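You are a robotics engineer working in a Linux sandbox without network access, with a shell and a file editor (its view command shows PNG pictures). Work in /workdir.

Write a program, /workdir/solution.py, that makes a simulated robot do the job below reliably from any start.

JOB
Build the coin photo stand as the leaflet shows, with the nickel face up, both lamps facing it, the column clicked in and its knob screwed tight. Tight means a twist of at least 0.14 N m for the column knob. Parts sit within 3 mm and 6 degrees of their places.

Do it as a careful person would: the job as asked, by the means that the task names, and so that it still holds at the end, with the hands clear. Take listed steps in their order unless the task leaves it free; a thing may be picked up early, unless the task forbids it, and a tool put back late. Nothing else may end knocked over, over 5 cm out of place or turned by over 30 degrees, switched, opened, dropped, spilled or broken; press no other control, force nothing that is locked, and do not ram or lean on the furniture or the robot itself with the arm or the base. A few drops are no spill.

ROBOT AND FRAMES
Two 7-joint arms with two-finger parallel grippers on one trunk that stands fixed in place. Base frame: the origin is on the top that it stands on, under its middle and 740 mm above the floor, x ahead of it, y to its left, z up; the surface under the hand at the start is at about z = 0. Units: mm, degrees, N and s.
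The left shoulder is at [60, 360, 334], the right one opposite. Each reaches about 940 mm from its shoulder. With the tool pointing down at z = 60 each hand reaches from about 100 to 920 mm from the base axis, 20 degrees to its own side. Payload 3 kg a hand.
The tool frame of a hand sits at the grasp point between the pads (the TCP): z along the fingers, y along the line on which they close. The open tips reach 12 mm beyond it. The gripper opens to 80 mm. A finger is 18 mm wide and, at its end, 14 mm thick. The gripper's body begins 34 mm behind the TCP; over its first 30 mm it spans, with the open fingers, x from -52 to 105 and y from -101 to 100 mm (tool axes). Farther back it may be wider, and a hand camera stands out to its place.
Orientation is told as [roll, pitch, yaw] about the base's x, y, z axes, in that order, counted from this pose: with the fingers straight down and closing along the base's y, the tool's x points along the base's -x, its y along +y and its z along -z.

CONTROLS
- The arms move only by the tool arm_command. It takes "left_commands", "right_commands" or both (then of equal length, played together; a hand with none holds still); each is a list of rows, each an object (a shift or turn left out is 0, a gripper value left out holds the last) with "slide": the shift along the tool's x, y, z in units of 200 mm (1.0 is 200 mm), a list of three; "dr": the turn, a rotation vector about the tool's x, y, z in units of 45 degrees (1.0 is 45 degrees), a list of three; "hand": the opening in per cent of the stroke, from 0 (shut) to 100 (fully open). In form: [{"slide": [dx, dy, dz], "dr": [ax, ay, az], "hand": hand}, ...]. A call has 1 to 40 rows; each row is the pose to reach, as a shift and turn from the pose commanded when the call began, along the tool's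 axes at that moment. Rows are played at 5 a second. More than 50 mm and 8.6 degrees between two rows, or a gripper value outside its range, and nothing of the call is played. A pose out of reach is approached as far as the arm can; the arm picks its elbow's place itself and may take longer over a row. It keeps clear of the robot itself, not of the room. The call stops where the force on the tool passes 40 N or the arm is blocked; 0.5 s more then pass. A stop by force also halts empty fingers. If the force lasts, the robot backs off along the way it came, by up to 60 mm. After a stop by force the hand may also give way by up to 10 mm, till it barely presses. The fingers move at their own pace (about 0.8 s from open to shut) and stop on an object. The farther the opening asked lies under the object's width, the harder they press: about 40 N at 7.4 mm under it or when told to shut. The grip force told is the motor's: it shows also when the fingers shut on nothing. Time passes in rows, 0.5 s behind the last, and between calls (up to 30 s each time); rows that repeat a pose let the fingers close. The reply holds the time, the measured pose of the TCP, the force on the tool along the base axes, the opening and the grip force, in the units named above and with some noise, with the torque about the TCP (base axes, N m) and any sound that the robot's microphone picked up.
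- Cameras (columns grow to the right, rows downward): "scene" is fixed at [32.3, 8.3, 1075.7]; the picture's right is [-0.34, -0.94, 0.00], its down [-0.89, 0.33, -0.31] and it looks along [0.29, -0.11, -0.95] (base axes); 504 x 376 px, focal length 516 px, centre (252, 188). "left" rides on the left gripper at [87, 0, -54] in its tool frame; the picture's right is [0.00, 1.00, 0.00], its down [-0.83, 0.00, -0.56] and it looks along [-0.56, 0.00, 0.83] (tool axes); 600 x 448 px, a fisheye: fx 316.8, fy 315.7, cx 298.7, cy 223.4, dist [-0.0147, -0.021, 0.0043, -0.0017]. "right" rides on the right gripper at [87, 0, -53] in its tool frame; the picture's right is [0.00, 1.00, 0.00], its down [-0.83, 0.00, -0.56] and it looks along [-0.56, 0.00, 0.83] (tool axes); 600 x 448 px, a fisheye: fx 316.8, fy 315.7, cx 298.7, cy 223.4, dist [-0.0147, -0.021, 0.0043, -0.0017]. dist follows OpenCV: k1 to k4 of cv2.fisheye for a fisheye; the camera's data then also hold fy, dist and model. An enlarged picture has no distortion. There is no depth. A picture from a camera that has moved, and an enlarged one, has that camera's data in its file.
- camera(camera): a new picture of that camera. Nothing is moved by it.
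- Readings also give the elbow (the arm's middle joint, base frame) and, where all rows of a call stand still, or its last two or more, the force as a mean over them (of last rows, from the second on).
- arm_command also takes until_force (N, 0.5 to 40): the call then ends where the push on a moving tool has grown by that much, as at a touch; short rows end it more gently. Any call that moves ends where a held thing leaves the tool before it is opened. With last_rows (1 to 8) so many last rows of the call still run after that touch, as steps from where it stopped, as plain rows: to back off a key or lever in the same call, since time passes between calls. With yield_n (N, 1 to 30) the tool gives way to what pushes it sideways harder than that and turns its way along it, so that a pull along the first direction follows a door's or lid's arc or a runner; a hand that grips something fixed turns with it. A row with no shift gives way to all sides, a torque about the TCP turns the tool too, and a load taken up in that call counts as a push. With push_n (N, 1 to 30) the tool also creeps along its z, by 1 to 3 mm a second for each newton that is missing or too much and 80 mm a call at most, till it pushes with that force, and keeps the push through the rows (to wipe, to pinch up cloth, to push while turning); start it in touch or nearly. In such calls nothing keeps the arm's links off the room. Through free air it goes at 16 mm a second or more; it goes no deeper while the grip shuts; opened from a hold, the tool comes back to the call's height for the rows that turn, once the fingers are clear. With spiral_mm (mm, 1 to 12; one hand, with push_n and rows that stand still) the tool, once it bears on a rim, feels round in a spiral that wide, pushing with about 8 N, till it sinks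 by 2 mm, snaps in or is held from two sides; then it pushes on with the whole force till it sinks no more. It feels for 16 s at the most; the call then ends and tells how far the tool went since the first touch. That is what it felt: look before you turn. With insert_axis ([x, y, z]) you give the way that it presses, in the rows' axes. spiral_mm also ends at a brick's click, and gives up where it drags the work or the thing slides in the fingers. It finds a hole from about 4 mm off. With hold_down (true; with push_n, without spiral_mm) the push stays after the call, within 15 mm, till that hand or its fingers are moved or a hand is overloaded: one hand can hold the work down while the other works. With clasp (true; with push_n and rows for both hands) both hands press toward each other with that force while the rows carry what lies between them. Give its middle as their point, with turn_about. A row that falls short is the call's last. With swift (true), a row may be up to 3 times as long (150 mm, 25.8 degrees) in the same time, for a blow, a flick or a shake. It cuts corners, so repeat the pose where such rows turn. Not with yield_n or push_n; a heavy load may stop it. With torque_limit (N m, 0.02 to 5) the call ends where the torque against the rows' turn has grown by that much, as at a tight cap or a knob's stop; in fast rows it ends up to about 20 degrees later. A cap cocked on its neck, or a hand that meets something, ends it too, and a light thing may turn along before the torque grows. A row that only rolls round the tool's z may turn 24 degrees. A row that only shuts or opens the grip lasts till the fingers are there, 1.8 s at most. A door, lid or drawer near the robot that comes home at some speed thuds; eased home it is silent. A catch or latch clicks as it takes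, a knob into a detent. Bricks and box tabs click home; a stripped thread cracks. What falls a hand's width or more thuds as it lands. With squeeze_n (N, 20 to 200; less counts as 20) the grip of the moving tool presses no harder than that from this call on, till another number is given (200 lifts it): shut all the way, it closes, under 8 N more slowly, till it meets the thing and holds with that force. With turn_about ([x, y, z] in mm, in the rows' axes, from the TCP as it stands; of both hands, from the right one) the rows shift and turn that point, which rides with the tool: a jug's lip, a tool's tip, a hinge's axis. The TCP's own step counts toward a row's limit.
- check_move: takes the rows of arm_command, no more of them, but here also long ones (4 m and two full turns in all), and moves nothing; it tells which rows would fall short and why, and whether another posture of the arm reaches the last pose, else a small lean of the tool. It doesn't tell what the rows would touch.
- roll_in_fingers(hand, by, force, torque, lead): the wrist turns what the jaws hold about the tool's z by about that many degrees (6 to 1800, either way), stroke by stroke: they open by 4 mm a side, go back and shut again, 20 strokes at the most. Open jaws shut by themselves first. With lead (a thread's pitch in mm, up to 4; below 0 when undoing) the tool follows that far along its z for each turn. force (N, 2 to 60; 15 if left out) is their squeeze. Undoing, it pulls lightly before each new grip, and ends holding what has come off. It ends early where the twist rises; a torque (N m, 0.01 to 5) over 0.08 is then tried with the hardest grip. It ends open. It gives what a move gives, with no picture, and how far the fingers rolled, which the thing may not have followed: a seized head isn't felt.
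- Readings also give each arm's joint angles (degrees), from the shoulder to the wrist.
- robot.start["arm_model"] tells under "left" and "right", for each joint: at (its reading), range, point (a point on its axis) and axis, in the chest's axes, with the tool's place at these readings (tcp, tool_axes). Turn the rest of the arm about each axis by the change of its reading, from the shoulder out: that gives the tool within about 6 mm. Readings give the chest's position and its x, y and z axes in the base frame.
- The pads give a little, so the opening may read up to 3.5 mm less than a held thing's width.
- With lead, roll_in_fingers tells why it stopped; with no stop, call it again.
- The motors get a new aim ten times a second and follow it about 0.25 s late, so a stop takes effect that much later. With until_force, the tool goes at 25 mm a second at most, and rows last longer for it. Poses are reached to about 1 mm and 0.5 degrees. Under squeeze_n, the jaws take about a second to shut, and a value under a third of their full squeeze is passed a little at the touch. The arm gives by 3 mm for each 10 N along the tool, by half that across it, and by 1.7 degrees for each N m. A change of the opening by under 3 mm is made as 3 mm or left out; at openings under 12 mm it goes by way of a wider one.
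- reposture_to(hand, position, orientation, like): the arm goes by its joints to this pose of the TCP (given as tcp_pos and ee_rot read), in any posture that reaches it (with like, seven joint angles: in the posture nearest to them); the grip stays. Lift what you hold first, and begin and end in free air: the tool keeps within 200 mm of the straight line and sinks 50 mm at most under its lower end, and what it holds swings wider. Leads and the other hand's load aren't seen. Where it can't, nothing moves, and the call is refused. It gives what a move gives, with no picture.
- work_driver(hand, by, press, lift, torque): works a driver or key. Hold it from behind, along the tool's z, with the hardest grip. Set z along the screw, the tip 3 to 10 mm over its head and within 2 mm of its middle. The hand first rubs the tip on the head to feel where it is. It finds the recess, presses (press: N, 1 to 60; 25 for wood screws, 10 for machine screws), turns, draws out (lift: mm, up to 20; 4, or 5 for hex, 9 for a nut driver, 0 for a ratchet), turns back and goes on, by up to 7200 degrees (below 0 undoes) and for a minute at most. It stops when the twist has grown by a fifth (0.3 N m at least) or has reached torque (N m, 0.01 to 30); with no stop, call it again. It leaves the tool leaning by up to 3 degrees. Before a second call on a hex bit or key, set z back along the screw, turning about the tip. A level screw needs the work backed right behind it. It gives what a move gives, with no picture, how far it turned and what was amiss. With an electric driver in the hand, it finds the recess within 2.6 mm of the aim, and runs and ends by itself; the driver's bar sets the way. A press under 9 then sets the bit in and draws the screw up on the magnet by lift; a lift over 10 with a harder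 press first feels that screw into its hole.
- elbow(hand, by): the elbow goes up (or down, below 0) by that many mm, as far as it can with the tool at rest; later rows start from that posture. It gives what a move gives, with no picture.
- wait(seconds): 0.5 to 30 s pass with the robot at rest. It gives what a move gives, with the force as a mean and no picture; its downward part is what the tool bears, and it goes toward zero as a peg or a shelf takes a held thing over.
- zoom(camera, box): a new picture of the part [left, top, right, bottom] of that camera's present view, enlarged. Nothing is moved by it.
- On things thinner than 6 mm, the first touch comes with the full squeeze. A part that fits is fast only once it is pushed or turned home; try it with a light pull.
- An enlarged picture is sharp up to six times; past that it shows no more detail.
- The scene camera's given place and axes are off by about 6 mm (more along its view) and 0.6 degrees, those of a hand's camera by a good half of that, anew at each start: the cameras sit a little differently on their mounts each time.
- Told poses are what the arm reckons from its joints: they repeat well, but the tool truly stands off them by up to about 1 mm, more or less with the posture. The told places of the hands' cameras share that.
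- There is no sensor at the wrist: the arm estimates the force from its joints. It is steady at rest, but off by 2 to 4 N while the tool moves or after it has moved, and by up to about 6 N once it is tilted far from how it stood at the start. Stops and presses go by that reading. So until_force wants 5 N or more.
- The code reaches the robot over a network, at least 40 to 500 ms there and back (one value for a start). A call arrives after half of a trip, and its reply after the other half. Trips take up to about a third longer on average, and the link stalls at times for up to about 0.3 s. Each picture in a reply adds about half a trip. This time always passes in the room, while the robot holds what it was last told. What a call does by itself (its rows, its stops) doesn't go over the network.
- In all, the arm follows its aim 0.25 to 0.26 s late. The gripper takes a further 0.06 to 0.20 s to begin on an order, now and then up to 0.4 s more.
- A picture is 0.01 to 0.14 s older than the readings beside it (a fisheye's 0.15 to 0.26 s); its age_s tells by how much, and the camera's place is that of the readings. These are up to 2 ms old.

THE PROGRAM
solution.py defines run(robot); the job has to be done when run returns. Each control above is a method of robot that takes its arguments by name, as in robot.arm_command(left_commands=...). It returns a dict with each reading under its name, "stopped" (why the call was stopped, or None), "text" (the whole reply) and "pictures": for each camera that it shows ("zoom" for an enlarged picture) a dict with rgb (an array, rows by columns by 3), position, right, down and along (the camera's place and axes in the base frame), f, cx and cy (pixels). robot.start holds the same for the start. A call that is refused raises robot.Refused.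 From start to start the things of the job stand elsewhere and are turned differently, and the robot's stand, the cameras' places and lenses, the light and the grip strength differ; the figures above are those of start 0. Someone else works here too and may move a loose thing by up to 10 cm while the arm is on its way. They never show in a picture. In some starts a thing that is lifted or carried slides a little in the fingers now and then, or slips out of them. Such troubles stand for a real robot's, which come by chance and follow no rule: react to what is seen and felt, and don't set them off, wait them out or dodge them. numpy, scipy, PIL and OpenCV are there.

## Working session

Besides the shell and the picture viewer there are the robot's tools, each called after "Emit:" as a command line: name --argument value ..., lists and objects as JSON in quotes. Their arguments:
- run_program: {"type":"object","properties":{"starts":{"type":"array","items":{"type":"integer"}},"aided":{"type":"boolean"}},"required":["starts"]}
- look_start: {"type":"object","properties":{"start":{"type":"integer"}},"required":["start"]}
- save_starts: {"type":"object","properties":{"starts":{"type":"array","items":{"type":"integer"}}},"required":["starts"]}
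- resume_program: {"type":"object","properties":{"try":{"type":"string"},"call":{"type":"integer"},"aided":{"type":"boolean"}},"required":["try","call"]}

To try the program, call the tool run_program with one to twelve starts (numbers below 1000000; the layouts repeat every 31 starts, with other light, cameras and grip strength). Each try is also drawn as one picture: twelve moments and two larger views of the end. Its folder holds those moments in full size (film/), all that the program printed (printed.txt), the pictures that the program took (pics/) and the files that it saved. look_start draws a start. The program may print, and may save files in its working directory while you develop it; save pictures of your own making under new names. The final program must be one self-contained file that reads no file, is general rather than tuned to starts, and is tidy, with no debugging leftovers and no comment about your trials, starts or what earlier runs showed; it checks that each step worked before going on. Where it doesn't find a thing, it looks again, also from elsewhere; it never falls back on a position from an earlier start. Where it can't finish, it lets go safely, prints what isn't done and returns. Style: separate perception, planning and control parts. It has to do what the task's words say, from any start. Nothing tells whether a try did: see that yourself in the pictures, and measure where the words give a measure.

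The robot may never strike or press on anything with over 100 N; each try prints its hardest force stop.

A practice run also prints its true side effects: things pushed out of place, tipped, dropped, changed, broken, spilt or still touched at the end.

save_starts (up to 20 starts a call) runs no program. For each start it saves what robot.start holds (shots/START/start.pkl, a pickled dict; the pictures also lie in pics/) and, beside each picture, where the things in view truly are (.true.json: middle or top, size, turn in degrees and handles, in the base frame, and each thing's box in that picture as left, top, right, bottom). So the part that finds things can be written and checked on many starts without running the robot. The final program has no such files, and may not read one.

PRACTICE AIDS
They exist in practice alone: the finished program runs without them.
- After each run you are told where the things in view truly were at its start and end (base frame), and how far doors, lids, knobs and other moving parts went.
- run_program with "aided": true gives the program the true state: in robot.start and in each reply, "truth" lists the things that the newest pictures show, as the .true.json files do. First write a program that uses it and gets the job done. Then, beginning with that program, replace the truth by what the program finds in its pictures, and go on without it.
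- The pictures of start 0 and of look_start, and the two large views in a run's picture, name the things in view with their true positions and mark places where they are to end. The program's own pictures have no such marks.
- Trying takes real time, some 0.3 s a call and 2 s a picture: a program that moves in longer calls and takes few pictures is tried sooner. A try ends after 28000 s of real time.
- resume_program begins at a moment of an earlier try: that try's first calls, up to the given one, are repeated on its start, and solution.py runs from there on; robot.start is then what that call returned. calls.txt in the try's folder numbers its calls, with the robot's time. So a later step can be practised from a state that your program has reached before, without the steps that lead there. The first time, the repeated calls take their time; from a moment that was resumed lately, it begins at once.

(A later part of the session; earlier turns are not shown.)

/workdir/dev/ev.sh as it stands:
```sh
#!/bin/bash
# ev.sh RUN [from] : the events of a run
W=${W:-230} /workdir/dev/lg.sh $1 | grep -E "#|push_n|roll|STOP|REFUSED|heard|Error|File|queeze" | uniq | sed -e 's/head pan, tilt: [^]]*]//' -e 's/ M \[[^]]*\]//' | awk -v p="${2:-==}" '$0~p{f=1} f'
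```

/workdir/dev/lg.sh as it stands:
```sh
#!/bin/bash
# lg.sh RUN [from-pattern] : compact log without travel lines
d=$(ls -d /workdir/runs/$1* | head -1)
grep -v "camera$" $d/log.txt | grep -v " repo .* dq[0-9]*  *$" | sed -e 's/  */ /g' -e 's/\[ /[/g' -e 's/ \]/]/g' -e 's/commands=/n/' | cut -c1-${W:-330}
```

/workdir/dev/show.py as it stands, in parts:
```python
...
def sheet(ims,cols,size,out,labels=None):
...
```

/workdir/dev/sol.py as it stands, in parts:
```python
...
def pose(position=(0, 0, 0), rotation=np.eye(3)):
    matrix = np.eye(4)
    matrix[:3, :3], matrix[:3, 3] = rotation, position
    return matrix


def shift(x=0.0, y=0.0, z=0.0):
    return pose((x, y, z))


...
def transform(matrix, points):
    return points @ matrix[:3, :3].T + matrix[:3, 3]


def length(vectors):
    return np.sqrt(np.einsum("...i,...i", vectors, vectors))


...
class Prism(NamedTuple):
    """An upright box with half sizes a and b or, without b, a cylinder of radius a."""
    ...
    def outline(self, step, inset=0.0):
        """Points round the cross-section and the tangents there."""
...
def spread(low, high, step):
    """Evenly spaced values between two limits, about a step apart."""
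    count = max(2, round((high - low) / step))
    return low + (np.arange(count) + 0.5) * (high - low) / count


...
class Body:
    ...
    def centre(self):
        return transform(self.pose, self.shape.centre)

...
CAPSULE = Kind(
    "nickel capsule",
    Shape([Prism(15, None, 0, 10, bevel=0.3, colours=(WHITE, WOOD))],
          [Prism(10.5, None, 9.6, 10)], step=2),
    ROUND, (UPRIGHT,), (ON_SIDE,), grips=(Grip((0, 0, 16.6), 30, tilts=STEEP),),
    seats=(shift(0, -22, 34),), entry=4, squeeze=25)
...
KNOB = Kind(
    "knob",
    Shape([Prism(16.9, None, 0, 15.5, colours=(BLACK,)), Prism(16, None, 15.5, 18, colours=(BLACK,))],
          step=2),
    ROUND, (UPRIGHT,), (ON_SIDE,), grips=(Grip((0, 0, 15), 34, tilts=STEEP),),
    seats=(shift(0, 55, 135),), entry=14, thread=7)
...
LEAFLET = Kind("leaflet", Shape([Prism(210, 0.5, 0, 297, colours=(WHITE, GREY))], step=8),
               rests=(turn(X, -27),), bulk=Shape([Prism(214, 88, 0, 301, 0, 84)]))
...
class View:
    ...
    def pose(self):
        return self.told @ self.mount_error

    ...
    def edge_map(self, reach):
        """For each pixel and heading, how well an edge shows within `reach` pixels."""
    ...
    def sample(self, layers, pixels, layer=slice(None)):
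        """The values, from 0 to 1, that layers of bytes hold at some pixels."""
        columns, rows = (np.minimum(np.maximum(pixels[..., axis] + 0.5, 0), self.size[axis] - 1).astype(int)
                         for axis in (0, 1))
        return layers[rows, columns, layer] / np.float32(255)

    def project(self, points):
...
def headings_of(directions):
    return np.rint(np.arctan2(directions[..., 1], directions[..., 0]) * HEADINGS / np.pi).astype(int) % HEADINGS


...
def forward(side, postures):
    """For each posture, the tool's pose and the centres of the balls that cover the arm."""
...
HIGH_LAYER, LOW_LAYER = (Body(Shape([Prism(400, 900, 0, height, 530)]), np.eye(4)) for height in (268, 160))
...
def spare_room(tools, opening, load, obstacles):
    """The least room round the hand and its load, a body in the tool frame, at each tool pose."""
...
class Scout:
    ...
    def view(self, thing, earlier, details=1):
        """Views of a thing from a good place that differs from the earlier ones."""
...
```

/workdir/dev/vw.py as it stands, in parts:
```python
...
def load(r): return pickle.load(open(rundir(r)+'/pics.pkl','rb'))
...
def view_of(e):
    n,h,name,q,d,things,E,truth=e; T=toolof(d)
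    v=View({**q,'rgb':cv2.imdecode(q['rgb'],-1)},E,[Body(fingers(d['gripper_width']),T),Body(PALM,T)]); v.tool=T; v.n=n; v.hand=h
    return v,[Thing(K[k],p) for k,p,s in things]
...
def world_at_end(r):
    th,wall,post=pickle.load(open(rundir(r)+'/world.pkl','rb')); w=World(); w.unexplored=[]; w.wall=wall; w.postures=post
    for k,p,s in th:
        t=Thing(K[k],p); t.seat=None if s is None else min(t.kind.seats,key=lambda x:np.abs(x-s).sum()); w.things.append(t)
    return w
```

```bash
cd /workdir/dev && export OMP_NUM_THREADS=1 && cat > t11.py <<'E'
from vw import *
w=world_at_end('023_start5')
P={e[0]:e for e in load('023_start5')}
v,th=view_of(P[545]); leaf=[t for t in th if t.kind is LEAFLET][0]
a=np.array([-10,38,2,111,61,88,28.]); b=np.array([29,7,20,124,8,58,44.])
q=np.linspace(a,b,11)
print('leaflet room',spare_room(forward('right',q)[0],53,None,[leaf.bulk]))
print('layer room',spare_room(forward('right',q)[0],53,None,[LOW_LAYER]))
E
python3 t11.py; cd ..; grep -h "# base" runs/02[13]_*/log.txt runs/017*/log.txt | awk '{print $3}' | sort -n | uniq -c | head -30
for r in 023_start4 023_start14 023_start11; do echo $r; W=170 dev/lg.sh $r | awk '/== macro/{f=1} f' | awk '/guide/{g=1} g' | head -18; done
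```

```text
leaflet room [ 25.    25.     3.38 -40.43 -57.81 -36.7   -4.97  25.    25.    25.    25.  ]
layer room [-86.83 -76.04 -61.81 -46.62 -30.24 -12.89  -1.52  11.49  25.    25.    25.  ]
      1 0.27
      2 0.38
      1 0.46
      1 0.47
      1 0.49
      1 0.5
      3 0.51
      7 0.52
      3 0.53
      5 0.54
      5 0.55
      6 0.56
      5 0.57
      5 0.58
      4 0.59
      6 0.6
      6 0.61
      8 0.62
     16 0.63
     12 0.64
     23 0.65
     24 0.66
     27 0.67
     17 0.68
     22 0.69
     26 0.7
     21 0.71
     27 0.72
     24 0.73
     14 0.74
023_start4
 # guide 0.67 [0.31 0.56 -0.32 0.23 -0.01 -1.1]
528 t1032 arm_ r n4 [343.5 -136.4 209.8] [-0. 15. -5.] w 40.0 g 43.3 F [1.7 -1.3 0.1] M [0.04 -0.11 0.22] 
 # held 0.7 [0.44 -0.16 -0.05 -0.06 0.02 -0.02]
 # base 0.58 [0.29 -0.1 -0.09 -0.01 -0. 0.01]
 # guide 0.72 [0.05 0.59 -0.71 0.54 0.04 -0.92]
533 t1037 arm_ r n1 [343.5 -136.4 205.4] [-0. 15. -5.] w 40.0 g 43.5 F [1.1 -0.5 0.6] M [-0.08 -0.08 0.24] 
 # miss [0.49 -0.38 -0.]
534 t1040 arm_ r n9 il_force=9 [343.7 -136.2 188.] [-0. 15. -5.] w 40.0 g 43.0 F [2.6 -0.7 0.5] M [-0.22 0.08 0.12] 
535 t1043 arm_ r n11 il_force=11 [344. -136.3 153.] [-0. 15. -5.] w 40.0 g 43.2 F [1.8 -0.7 0.4] M [-0.04 0.03 0.12] STOP heard: pop
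 # down [0.06 0.59 -0.97 0.24 -0.06 -0.25]
537 t1046 arm_ r n1 [344.2 -136.1 153.4] [-0. 15. -4.] w 53.0 g 0.0 F [2.3 -0.4 0.6] M [-0.07 0.06 0.14] 
538 t1048 arm_ r n6 [343.9 -136.2 178.5] [-0. 15. -4.] w 53.0 g 0.1 F [2.2 -0.9 0.4] M [-0.28 0.14 0.15] 
539 t1049 arm_ r n1 [343.7 -135.9 208.9] [-0. 15. -4.] w 53.0 g 0.0 F [1.3 -1.4 0.7] M [-0.06 -0.07 -0.02] 
 # seated 0.61 [0.71 0.23 -5.28 0.93 -3.78 0.]
 # seated 0.52 [1.81 -0.56 -3.42 -0.91 -5.02 0.]
 # == review 0
 # seated 0.68 [-0.56 0.38 -0.65 -0.19 0.31 0.]
 # seated 0.69 [0.64 -0.16 -1.04 0.44 0.13 -0.8]
023_start14
 # guide 0.78 [0.87 -0.39 -0.08 -0.1 -0.15 -0.36]
483 t800 arm_ r n4 [396.9 43.8 211.6] [0. 76. 77.] w 38.5 g 39.0 F [-1.6 0.3 1.3] M [0.29 0.1 0.07] 
 # held 0.64 [0.09 0.12 -0.22 0.04 -2.23 0.22]
 # base 0.55 [-0.23 -0.28 -0. -0. 0. -0.24]
 # guide 0.8 [1.15 -0. -0.15 -0.15 -0.19 -0.16]
488 t803 arm_ r n1 [397.1 44.4 208.5] [-2. 78. 75.] w 38.5 g 39.0 F [-2.1 1.3 -1.1] M [-0.09 0.16 0.13] 
 # miss [-0.44 -0.35 -0.]
489 t806 arm_ r n9 il_force=9 [397.3 44.3 191.2] [-1. 78. 76.] w 38.5 g 38.5 F [-0.5 1.4 0.9] M [0.06 -0.01 0.11] 
490 t809 arm_ r n11 il_force=11 [397.5 44.4 155.4] [-0. 78. 76.] w 38.5 g 39.2 F [-0.1 0. 0.4] M [0.28 0.06 -0.11] STOP heard: pop
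 # down [-0.29 -0.06 -1.28 0.03 0.04 -0.17]
492 t811 arm_ r n1 [396.9 43.9 155.2] [-0. 78. 76.] w 52.6 g 0.0 F [0.7 0.6 0.9] M [0.23 0.17 -0.17] 
493 t812 arm_ r n5 [396.8 43.9 180.5] [-0. 78. 76.] w 52.6 g 0.0 F [-0.3 0.8 1.5] M [0.1 0. -0.15] 
494 t813 arm_ r n1 [396.8 43.6 209.8] [-0. 78. 76.] w 52.6 g 0.0 F [1.1 0.2 0.3] M [0.2 -0.01 -0.27] 
 # seated 0.62 [-0.03 1.94 -3.69 4.85 0.53 0.01]
 # == review 0
 # seated 0.65 [0.16 -0.65 0.58 0.16 0.02 -0.]
 # seated 0.63 [1.07 -0.16 -0.61 0.51 -0.08 -0.43]
 # seated 0.67 [0.25 0.45 0.49 0.05 0.14 0.38]
023_start11
 # guide 0.72 [-0.47 0.83 -0.72 0.5 -0.1 -0.47]
488 t764 arm_ l n4 [316.2 -48.1 208.8] [0. -15. -71.] w 39.3 g 32.3 F [-0.7 0.6 0.] M [-0.03 -0.18 0.16] 
 # held 0.72 [0.1 0.14 -0.2 0.05 0.06 -0.01]
 # base 0.66 [0. 0.09 -0.09 -0.03 0. 0.02]
 # guide 0.81 [-0.55 1.13 -1.28 0.86 -0.14 -0.51]
493 t767 arm_ l n1 [316.6 -47.9 204.8] [0. -15. -71.] w 39.3 g 31.6 F [0.4 0.6 0.3] M [-0.04 -0.07 0.15] 
 # miss [0.11 -0.19 -0.]
494 t770 arm_ l n9 il_force=9 [316.9 -48.3 187.9] [0. -15. -71.] w 39.3 g 32.2 F [0.4 -0.6 0.4] M [0.13 0.01 0.11] 
495 t772 arm_ l n11 il_force=11 [317. -48.1 153.2] [0. -15. -71.] w 39.3 g 32.0 F [0.5 0.3 1.9] M [-0.03 0.03 0.07] STOP 
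 # down [0.11 0.27 -0.4 -0.01 -0.19 -0.28]
497 t775 arm_ l n1 [317. -48.2 153.2] [0. -15. -71.] w 53.4 g 0.1 F [0.7 0.1 1.6] M [-0.02 0.04 0.06] 
498 t776 arm_ l n6 [316.6 -48.3 177.5] [0. -15. -71.] w 53.4 g 0.0 F [-0.1 -0.1 0.6] M [0.08 0.12 -0.01] 
499 t777 arm_ l n1 [316.4 -48.2 208.9] [0. -15. -71.] w 53.4 g 0.1 F [0.5 -0.4 1.1] M [0.05 0.06 0.01] 
 # seated 0.69 [0.35 -0.23 -0.97 -0.04 -0.95 -0.]
 # == review 0
 # seated 0.85 [0.45 0.29 -0.37 0.04 0.18 -0.]
 # seated 0.73 [-0.47 0.67 -0.73 0.37 0.18 1.79]
 # seated 0.66 [0.24 -0.54 -0.32 -0.26 0.01 -0.59]
```

```bash
cd /workdir; cat runs/0[12]*/log.txt | grep -o "heard: [a-z, ]*" | sort | uniq -c; W=150 dev/ev.sh 023_start0 "== knob" | head -75
```

```text
     17 heard: pop
      1 heard: pop stops so far
     30 heard: snap
      1 heard: thud, thud stopped 
 # == knob 0
 # inspect 0.66 [-0.21 0.39 -0.07]
 # plan left 13.8 tilts 45.0 45.0 [550. -280. 0.]
 # inspect 0.76 [0.61 0.37 -0.05]
461 t601 arm_ l n4 queeze_n=40.0 [259.3 -384.2 27.1] [0. 45. 75.] w 32.3 g 39.6 F [0.2 -2.8 -0.5] 
466 reposture_to REFUSED it found no way there; nothing moved {'position': [546.0, -281.0, 107.0], 'orientation': [0.0, 45.0, -165.0], 'like': [71.0, 
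467 # check every row is in reach
473 t618 arm_ l n4 [541.5 -282.1 102.2] [4. 43. -159.] q [62,61,-4,63,-49,55,-71] w 0.0 g 0.1 F [-1.6 -2.2 -1.9] STOP stopped in r
 # SETBACK the knob is not where it was
 # == knob 1
 # found knob 0.6 [524.43 -237.48 12.59] [0.02 -0.03 1.]
 # inspect 0.65 [0.79 -0.17 4.44]
 # plan left 2.68 tilts 0.0 0.03 seat
 # inspect 0.55 [-4.29 -3.42 -0.24]
503 t662 arm_ l n4 queeze_n=40.0 [521.3 -241.3 22.6] [0. 0. 45.] w 32.0 g 39.7 F [0.4 -1.4 0.9] 
 # held 0.55 [-5.02 -0.71 3.74 0.03 3.01 0.]
 # base 0.6 [0.34 1.19 -0.4 0.01 -0.03 0.11]
 # held 0.54 [-0.58 0.37 1.02 -0.21 -1.5 0.01]
 # base 0.63 [-0.1 -0.15 -0. -0. 0. -0.]
 # miss [-0.43 0.4 -0.]
519 t678 arm_ l n9 il_force=9 [412.3 -73.5 171.9] [-0. -2. 3.] w 32.0 g 40.0 F [-1.4 -2.7 0.2] STOP 
 # down [0.53 -0.23 17.34 0.09 -0.18 -0.08]
521 t682 arm_ l n11 push_n=14.0 [412.9 -74.1 171.8] [-0. -2. 3.] w 32.0 g 39.4 F [-3.3 -1.6 13.4] 
 # held 0.55 [-1. 0.14 1.38 -0.06 -1.42 0.01]
 # gap [2.81 -0.91 16.07 -0.14 -1.9 -0.08]
526 t701 arm_ l n8 push_n=14.0 piral_mm=3 [412.7 -76.9 171.8] [-0. -2. 2.] w 32.0 g 39.8 F [1.7 -1.6 5.8] the left tool went since
 # held 0.53 [-0.16 -0.13 0.57 0.05 -1.19 0.01]
 # gap [2.81 -3.79 15.63 -0.01 -2.89 -0.98]
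 # held 0.54 [-0.39 -0.06 0.05 -0.07 -0.4 -0.]
 # base 0.63 [-0.19 0.35 0.01 -0. 0. -0.11]
 # held 0.53 [0.15 0.29 -0.34 -0.08 0. -0.]
 # base 0.6 [0.04 0.15 0.04 -0. -0. 0.07]
 # miss [1.62 -0.76 -0.]
542 t713 arm_ l n8 il_force=9 [409.8 -73.6 172.3] [-0. 2. 4.] w 32.0 g 40.2 F [-0.6 -1.4 -0.9] STOP 
 # down [-1.42 0.12 15.96 0.14 0.41 0.66]
544 t717 arm_ l n10 push_n=14.0 [410.2 -74.2 172.1] [-0. 2. 4.] w 32.0 g 40.3 F [-4.1 2.1 14.5] 
 # held 0.54 [0.02 -0.08 0.07 0.04 -0.26 0.]
 # gap [-0.51 -0.92 15.68 0.02 -0.36 0.77]
549 t736 arm_ l n8 push_n=14.0 piral_mm=3 [410.5 -77.6 172.2] [-0. 2. 2.] w 32.0 g 39.8 F [3. -0.3 6.] the left tool went since th
 # held 0.53 [0.37 -0.12 0.61 0.01 -0.56 0.]
 # gap [-1.08 -4.62 15.33 -0.1 -0.82 -0.43]
 # held 0.52 [-0.37 -0.06 -0.15 -0.01 -0.24 0.]
 # base 0.58 [0.19 -0.55 -0.01 -0. 0. -0.]
 # held 0.53 [0.15 0.11 0.01 -0.09 0.3 -0.01]
 # base 0.62 [0.1 0.29 -0.05 0. -0. 0.1]
 # miss [0.1 0. -0.]
565 t748 arm_ l n9 il_force=9 [411. -74.1 172.] [-0. 3. 3.] w 32.0 g 40.2 F [-1.8 -1.6 -0.3] STOP 
 # down [-0.03 -0.51 15.19 0.3 0.25 -0.04]
567 t751 arm_ l n10 push_n=14.0 [412. -74.5 172.2] [-0. 2. 3.] w 32.0 g 40.0 F [-4.1 -0.3 13.1] 
 # held 0.54 [-0.21 0.08 0.02 0.09 -0.3 0.01]
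 # gap [1.69 -1.09 15.43 0.02 -0.36 -0.03]
572 t770 arm_ l n8 push_n=14.0 piral_mm=3 [412.3 -77. 172.2] [-0. 2. 2.] w 32.0 g 39.9 F [2.5 -0.8 5.8] the left tool went since 
 # held 0.52 [0.23 -0.06 0.04 -0.11 -0.02 -0.]
 # gap [1.06 -3.8 15.54 0.12 -0.68 -0.93]
 # SETBACK the knob doesn't go in
 # == knob 2
 # held 0.53 [-0.03 0.23 -0.18 0.06 0.13 0.]
 # held 0.53 [-0.56 -0.38 1.88 0.13 2.04 -0.01]
 # miss [-0.44 -0.6 -0.]
590 t786 arm_ l n7 il_force=9 [506. -245.8 24.7] [-0. 1. 45.] w 32.0 g 40.1 F [-1.1 0. 0.2] STOP 
 # down [0.74 0.25 1.5 0.12 -0.01 -0.01]
 # inspect 0.57 [-1.15 -0.84 3.72]
 # plan left 2.33 tilts 3.62 0.01 seat
 # inspect 0.53 [0.21 0.14 -0.56]
606 t803 arm_ l n4 queeze_n=40.0 [508.6 -240.9 19.1] [-1. -3. 24.] w 33.0 g 39.7 F [-1.4 -2.3 -0.2] 
 # held 0.57 [-0.94 -0.32 0.64 -0.1 4.91 0.01]
 # base 0.67 [-0.71 -1.14 0.27 -0.04 0.02 -0.05]
 # held 0.56 [-0.04 0.47 -0.21 -0.11 0.02 0.01]
 # base 0.65 [0.35 -0.03 0.17 -0.01 -0. -0.08]
 # miss [-0.04 -0.09 -0.]
624 t824 arm_ l n9 il_force=9 [417.6 -72.6 168.6] [-0. -5. -177.] w 33.0 g 40.0 F [-0.3 -1. 0.5] STOP 
 # down [-0.13 0.02 17.43 0.06 0.03 -0.03]
626 t828 arm_ l n11 push_n=14.0 [418.5 -73.1 168.3] [0. -5. -177.] w 33.0 g 39.6 F [-1.7 -0.6 13.5] 
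 # held 0.54 [0.36 -0.47 -0.11 -0. 0.43 -0.]
 # gap [-1.63 0.25 17.2 0.26 0.66 -0.01]
```

```bash
cd /workdir/dev && export OMP_NUM_THREADS=1 && python3 -c "
from vw import *
P=load('023_start0')
print([(e[0],e[2][0]) for e in P if 440<e[0]<620])
"; sed -n '/^461 /,/^474 /p' ../runs/023_start0/log.txt | sed -e 's/  */ /g' | cut -c1-330
```

```text
[(442, 'c'), (443, 'z'), (447, 'c'), (448, 'z'), (457, 'c'), (458, 'z'), (480, 'c'), (484, 'c'), (487, 'c'), (490, 'c'), (491, 'z'), (499, 'c'), (500, 'z'), (510, 'c'), (511, 'z'), (512, 'z'), (515, 'c'), (516, 'z'), (517, 'z'), (523, 'c'), (524, 'z'), (525, 'z'), (528, 'c'), (529, 'z'), (530, 'z'), (533, 'c'), (534, 'z'), (535, 'z'), (538, 'c'), (539, 'z'), (540, 'z'), (546, 'c'), (547, 'z'), (548, 'z'), (551, 'c'), (552, 'z'), (553, 'z'), (556, 'c'), (557, 'z'), (558, 'z'), (561, 'c'), (562, 'z'), (563, 'z'), (569, 'c'), (570, 'z'), (571, 'z'), (574, 'c'), (575, 'z'), (576, 'z'), (579, 'c'), (580, 'z'), (581, 'z'), (586, 'c'), (587, 'z'), (588, 'z'), (597, 'c'), (598, 'z'), (602, 'c'), (603, 'z'), (615, 'c'), (616, 'z'), (617, 'z')]
461 t601 arm_ l commands=4 queeze_n=40.0 [ 259.3 -384.2 27.1] [ 0. 45. 75.] w 32.3 g 39.6 F [ 0.2 -2.8 -0.5] M [ 0.09 -0.14 0.09] 
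462 t603 arm_ l commands=6 [ 258.8 -384.2 57. ] [ 0. 45. 75.] w 32.3 g 39.6 F [-0.4 -2.5 -1.1] M [-0.08 -0.05 0.25] 
463 t604 arm_ l commands=1 [ 259.3 -384. 86.6] [ 0. 45. 75.] w 32.3 g 39.4 F [-0.7 -2.3 -0.6] M [ 0.01 -0.03 -0.04] 
464 t605 repo l [ 258.2 -383.8 216.5] [ 0. 45. 75.] q [50,39,30,98,38,12,108] w 32.3 g 39.6 F [-0.7 -1.5 0.2] M [ 0.11 -0.05 0.2 ] dq3 
465 t609 repo l [ 385.8 -353.1 105. ] [-10. -16. -47.] q [59,51,8,81,-3,31,16] w 32.3 g 40.0 F [ 1.1 -0.9 -1. ] M [ 0. -0.07 0.2 ] dq2 
466 reposture_to REFUSED it found no way there; nothing moved {'position': [546.0, -281.0, 107.0], 'orientation': [0.0, 45.0, -165.0], 'like': [71.0, 63.0, -19.0, 64.0, -36.0, 51.0, -79.0]}
467 # check every row is in reach
468 t610 arm_ l commands=4 [ 411. -340.4 90.7] [ 3. -15. -68.] q [59,53,6,78,-11,34,3] w 32.3 g 39.4 F [ 1.5 -0.6 -2.6] M [0.06 0.05 0.2 ] 
469 t612 arm_ l commands=4 [ 437.1 -326.7 81.8] [ 13. -8. -87.] q [59,55,4,75,-20,38,-11] w 32.3 g 40.0 F [-0.5 -0.2 -0.3] M [-0.12 -0.22 0.16] 
470 t614 arm_ l commands=4 [ 463.2 -313.7 78.2] [ 20. 2. -104.] q [60,56,2,72,-28,42,-25] w 32.3 g 39.6 F [-0.4 -0.1 -1.8] M [-0.05 -0.15 0.1 ] 
471 t615 arm_ l commands=4 [ 490.5 -301.3 79.6] [ 21. 16. -121.] q [60,58,1,69,-35,46,-40] w 32.3 g 39.9 F [ 0.8 -0.4 -2.3] M [ 0.03 -0.32 0.24] 
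472 t616 arm_ l commands=4 [ 516.3 -290.7 87.5] [ 17. 30. -138.] q [61,60,-2,66,-42,50,-55] w 32.3 g 39.6 F [ 0.3 -2.9 -1.4] M [ 0.39 -0.33 0.31] 
473 t618 arm_ l commands=4 [ 541.5 -282.1 102.2] [ 4. 43. -159.] q [62,61,-4,63,-49,55,-71] w 0.0 g 0.1 F [-1.6 -2.2 -1.9] M [ 0.37 -0.79 0.45] STOP stopped in row 4 (left hand): the held thing left the tool; the commanded pose is now the measured one
 # SETBACK the knob is not where it was
 # == knob 1
474 t619 arm_ l commands=1 [ 541.3 -282.1 101.8] [ 4. 43. -159.] w 29.9 g 0.0 F [-1.5 -2.4 -2. ] M [ 0.38 -0.75 0.45] 
```

```bash
cd /workdir/dev && export OMP_NUM_THREADS=1 && python3 vw.py 023_start0 447 448 458 491 500 511
```

```text
(no output)
```

View /workdir/dev/m.png

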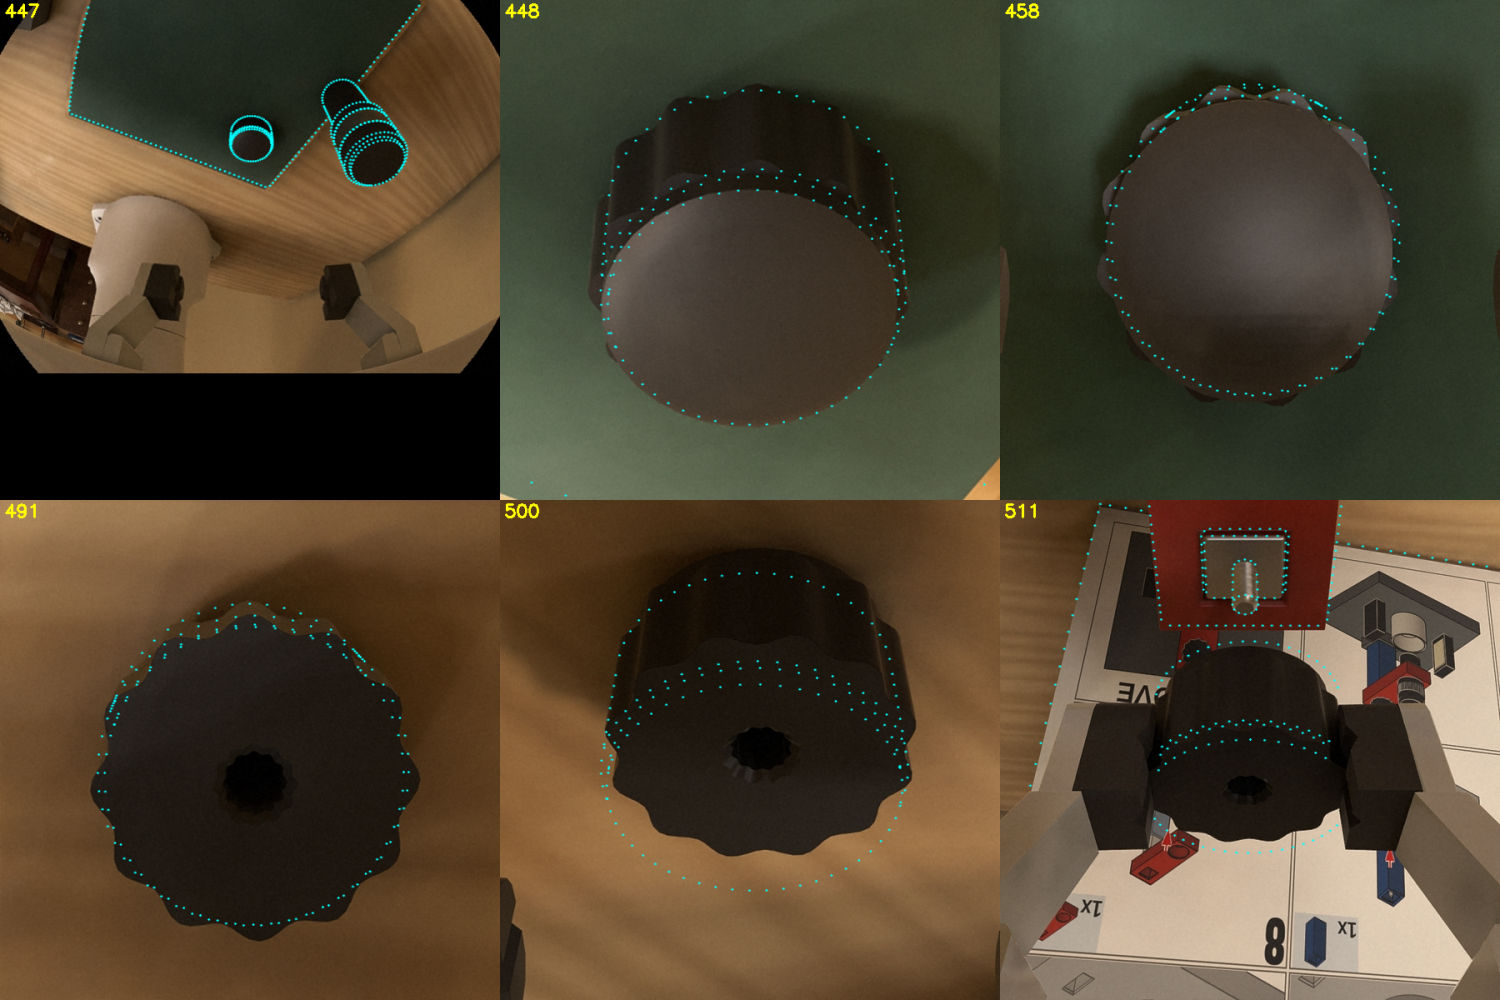

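```bash
cd /workdir; for f in runs/0[12]*/log.txt; do awk -v f=$f '/# ==/{s=$3" "$4} /heard/{match($0,/heard: [a-z, ]*/); print s, substr($0,RSTART,RLENGTH)}' $f; done | sed 's/ [0-9]* heard/ heard/' | sort | uniq -c
cd dev; export OMP_NUM_THREADS=1; cat > t12.py <<'E'
from vw import *
ims=[]
for r in ['023_start0','023_start4','023_start5','023_start6','023_start11','023_start14','017_start7','017_start10','017_start12']:
    k=0
    for e in load(r):
        if e[2]!='zoom': continue
        v,th=view_of(e); c=[t for t in th if t.kind is CAPSULE]
        if c and length(v.project(c[0].centre)-v.size/2)<40 and k<2:
            ims.append(cv2.resize(v.rgb,(250,250))); k+=1
        if k==2: break
sheet(ims,6,(250,250),'m.png')
E
python3 t12.py
```

```text
     15 column heard: pop
     30 column heard: snap
      1 knob heard: thud, thud stopped 
      2 macro camera heard: pop
      1 macro camera heard: pop stops so far
```

View /workdir/dev/m.png

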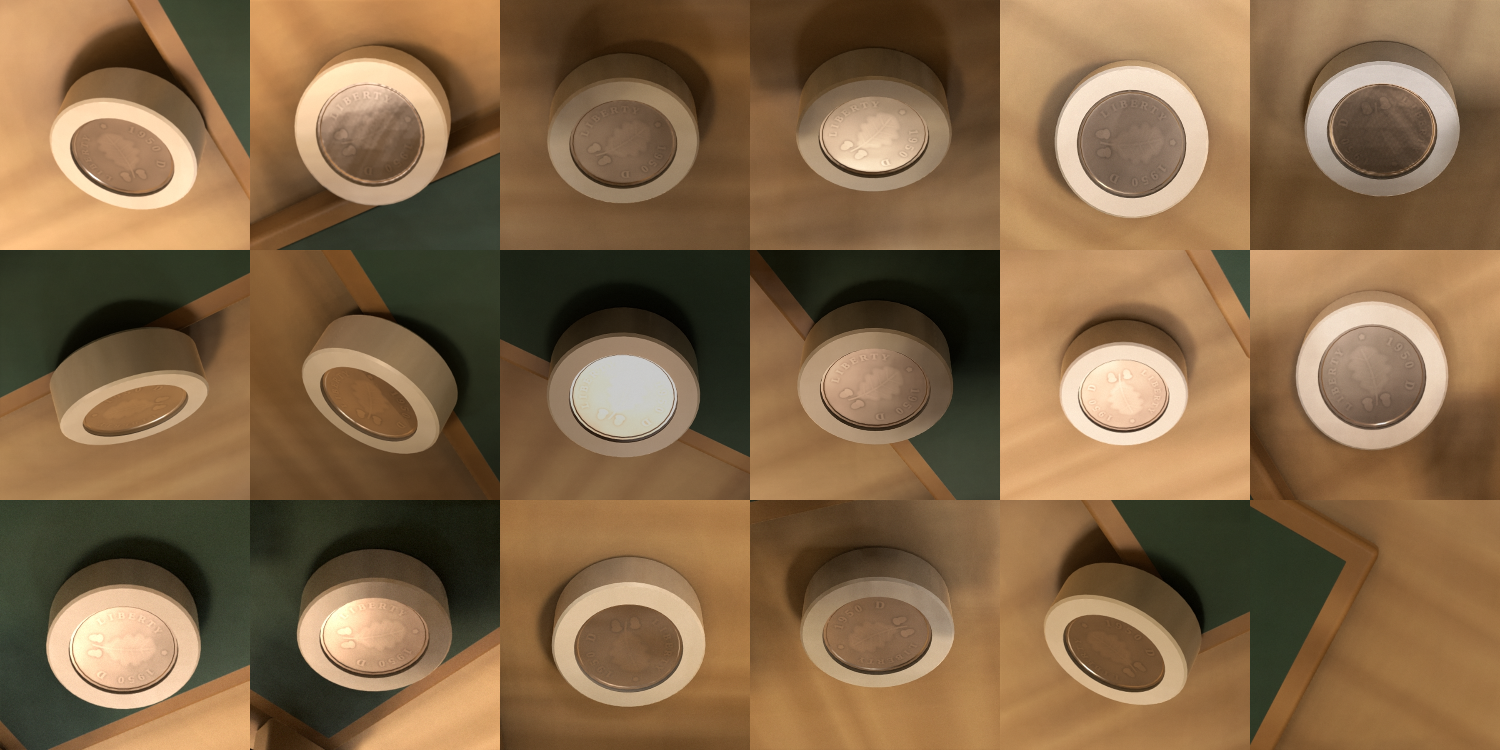

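```bash
cd /workdir; for r in 023_start0 023_start4 023_start5 023_start11 023_start14 023_start6; do echo $r; W=200 dev/lg.sh $r | awk '/== column/{f=1} /== spacer/{f=0} f' | grep -E "heard|queeze|# down|# gap" | sed -e 's/ M \[[^]]*\]//' | cut -c1-170; done; grep -l "heard: pop" runs/0[12]*/log.txt | tr '\n' ' '
```

```text
023_start0
342 t459 arm_ l n4 queeze_n=70 [386.2 -262.4 123.8] [0. 0. -88.] w 20.1 g 39.9 F [1.7 0.4 -1.8] 
 # down [0.45 -0.23 0.98 -0.32 -0.06 0.09]
360 t480 arm_ l n8 push_n=30 [417. -73.1 121.9] [0. 0. -87.] w 20.1 g 40.2 F [-7.7 11.9 31.2] heard: snap
023_start4
306 t501 arm_ l n4 queeze_n=70 [406.3 -353.7 124.4] [0. -0. -89.] w 20.1 g 43.1 F [-0.7 0.7 1.] 
 # down [0.51 0.11 0.37 -0.02 -0.07 0.21]
324 t529 arm_ l n8 push_n=30 [420.7 -144.5 122.5] [-0. -0. 175.] w 20.1 g 43.4 F [-5.7 9.5 28.7] heard: snap
023_start5
339 t490 arm_ r n4 queeze_n=70 [406.5 -154.6 124.1] [0. 0. -1.] w 20.0 g 31.9 F [-2.9 -0.5 0.9] 
 # down [0.67 -0.03 -0.06 0.09 -0.16 0.04]
356 t511 arm_ r n8 push_n=30 [433.1 43.8 122.] [-0. 0. 88.] w 20.0 g 33.1 F [-8.2 -5.8 30.1] heard: snap
023_start11
297 t380 arm_ l n4 queeze_n=70 [402.3 -252. 123.9] [0. 0. -1.] w 20.0 g 32.1 F [0.5 -0.8 2.6] 
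 # down [-0.06 -0.23 0.36 0.1 -0.04 -0.02]
315 t402 arm_ l n8 push_n=30 [342.7 -119.1 121.9] [0. 1. -161.] w 20.0 g 32.4 F [-1. 7.6 28.1] heard: snap
023_start14
320 t431 arm_ l n4 queeze_n=70 [405.4 -155.1 123.5] [-0. -0. -90.] w 19.9 g 38.6 F [-0.2 0.1 0.9] 
 # down [0.54 -0.54 0.58 -0.07 -0.04 0.01]
338 t453 arm_ l n8 push_n=30 [318.2 31.3 121.6] [0. -0. 2.] w 19.9 g 38.9 F [-7.2 9.6 29.5] heard: snap
023_start6
364 t520 arm_ l n4 queeze_n=70 [412.6 -374.9 124.7] [0. -15. -93.] w 20.1 g 35.5 F [-1.9 -0.8 0.3] 
 # down [0.12 0.23 0.93 -0.13 -0.06 -0.13]
382 t542 arm_ l n8 push_n=30 [285.4 -205. 122.5] [0. -14. 160.] w 20.1 g 35.1 F [-5.1 10.7 28.7] heard: snap
runs/016_start3/log.txt runs/021_start11/log.txt runs/021_start14/log.txt runs/021_start5/log.txt runs/021_start6/log.txt runs/021_start9/log.txt runs/023_start14/log.txt runs/023_start4/log.txt 
```

```bash
cd /workdir/dev; export OMP_NUM_THREADS=1; cat > t13.py <<'E'
from vw import *
def ring(part, view, radius, reach):
    circle=Prism(radius,None,0,0)
    face = part.pose @ shift(z=part.shape.high[2] if part.pose[2,2]>0 else 0)
    points,tangents=circle.outline(1)
    offsets=np.array([(x,y,0) for x in spread(-5,5,0.5) for y in spread(-5,5,0.5)])
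    pixels=view.project(transform(face,points+offsets[:,None]))
    headings=headings_of(view.project(transform(face,points+0.1*tangents))-view.project(transform(face,points)))
    return view.sample(view.edge_map(reach),pixels,headings).mean(1).max()
for r in ['023_start0','023_start4','023_start5','023_start6','023_start11','023_start14','017_start7','017_start10','017_start12','021_start9']:
    out={CAPSULE:[],KNOB:[]}
    for e in load(r):
        if e[2]!='zoom' or e[4]['gripper_width']<36: continue
        v,th=view_of(e)
        for kind,rad in((CAPSULE,10.5),(KNOB,3.3)):
            c=[t for t in th if t.kind is kind]
            if c and length(v.project(c[0].centre)-v.size/2)<40 and c[0].centre[2]<30 and len(out[kind])<7:
                out[kind].append('%d:%.2f/%.2f'%(e[0],ring(c[0],v,rad,8),ring(c[0],v,rad,16)))
    print(r,'C',*out[CAPSULE],' K',*out[KNOB])
E
python3 t13.py
```

```text
023_start0 C 116:0.95/0.96 120:0.95/0.94 127:0.88/0.89  K 448:0.14/0.13 458:0.21/0.23 500:0.84/0.94 598:0.98/0.98 603:0.96/0.98 705:0.97/0.98 720:0.98/0.99
023_start4 C 121:0.96/0.95 126:0.93/0.92  K 462:0.14/0.17 467:0.38/0.37
023_start5 C 126:0.99/0.98 134:0.98/0.98 164:0.97/0.96 172:0.92/0.93  K 442:0.18/0.13 447:0.28/0.29 469:0.27/0.23 475:0.32/0.26
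023_start6 C 119:0.78/0.89 123:0.97/0.97 130:0.97/0.96  K 484:0.35/0.39
023_start11 C 114:0.97/0.96 119:0.91/0.86  K 400:0.10/0.10 405:0.22/0.28 430:0.11/0.15 438:0.08/0.08
023_start14 C 117:0.92/0.87 128:0.98/0.98 153:0.99/0.98 158:0.90/0.90  K 424:0.12/0.14 429:0.12/0.15
017_start7 C 116:0.94/0.89 121:0.95/0.94  K 422:0.08/0.10 427:0.22/0.29
017_start10 C 114:0.98/0.98 121:0.96/0.96  K 739:0.06/0.07 747:0.07/0.11 771:0.08/0.08 776:0.29/0.34
017_start12 C 121:0.98/0.98 128:0.17/0.20 143:0.94/0.91 150:0.96/0.97  K 473:0.13/0.18 483:0.07/0.10 507:0.10/0.10 515:0.26/0.27
021_start9 C 116:0.98/0.98 120:0.98/0.98 125:0.96/0.96 149:0.81/0.94 164:0.98/0.98 169:0.98/0.98  K 588:0.09/0.08 593:0.27/0.32
```

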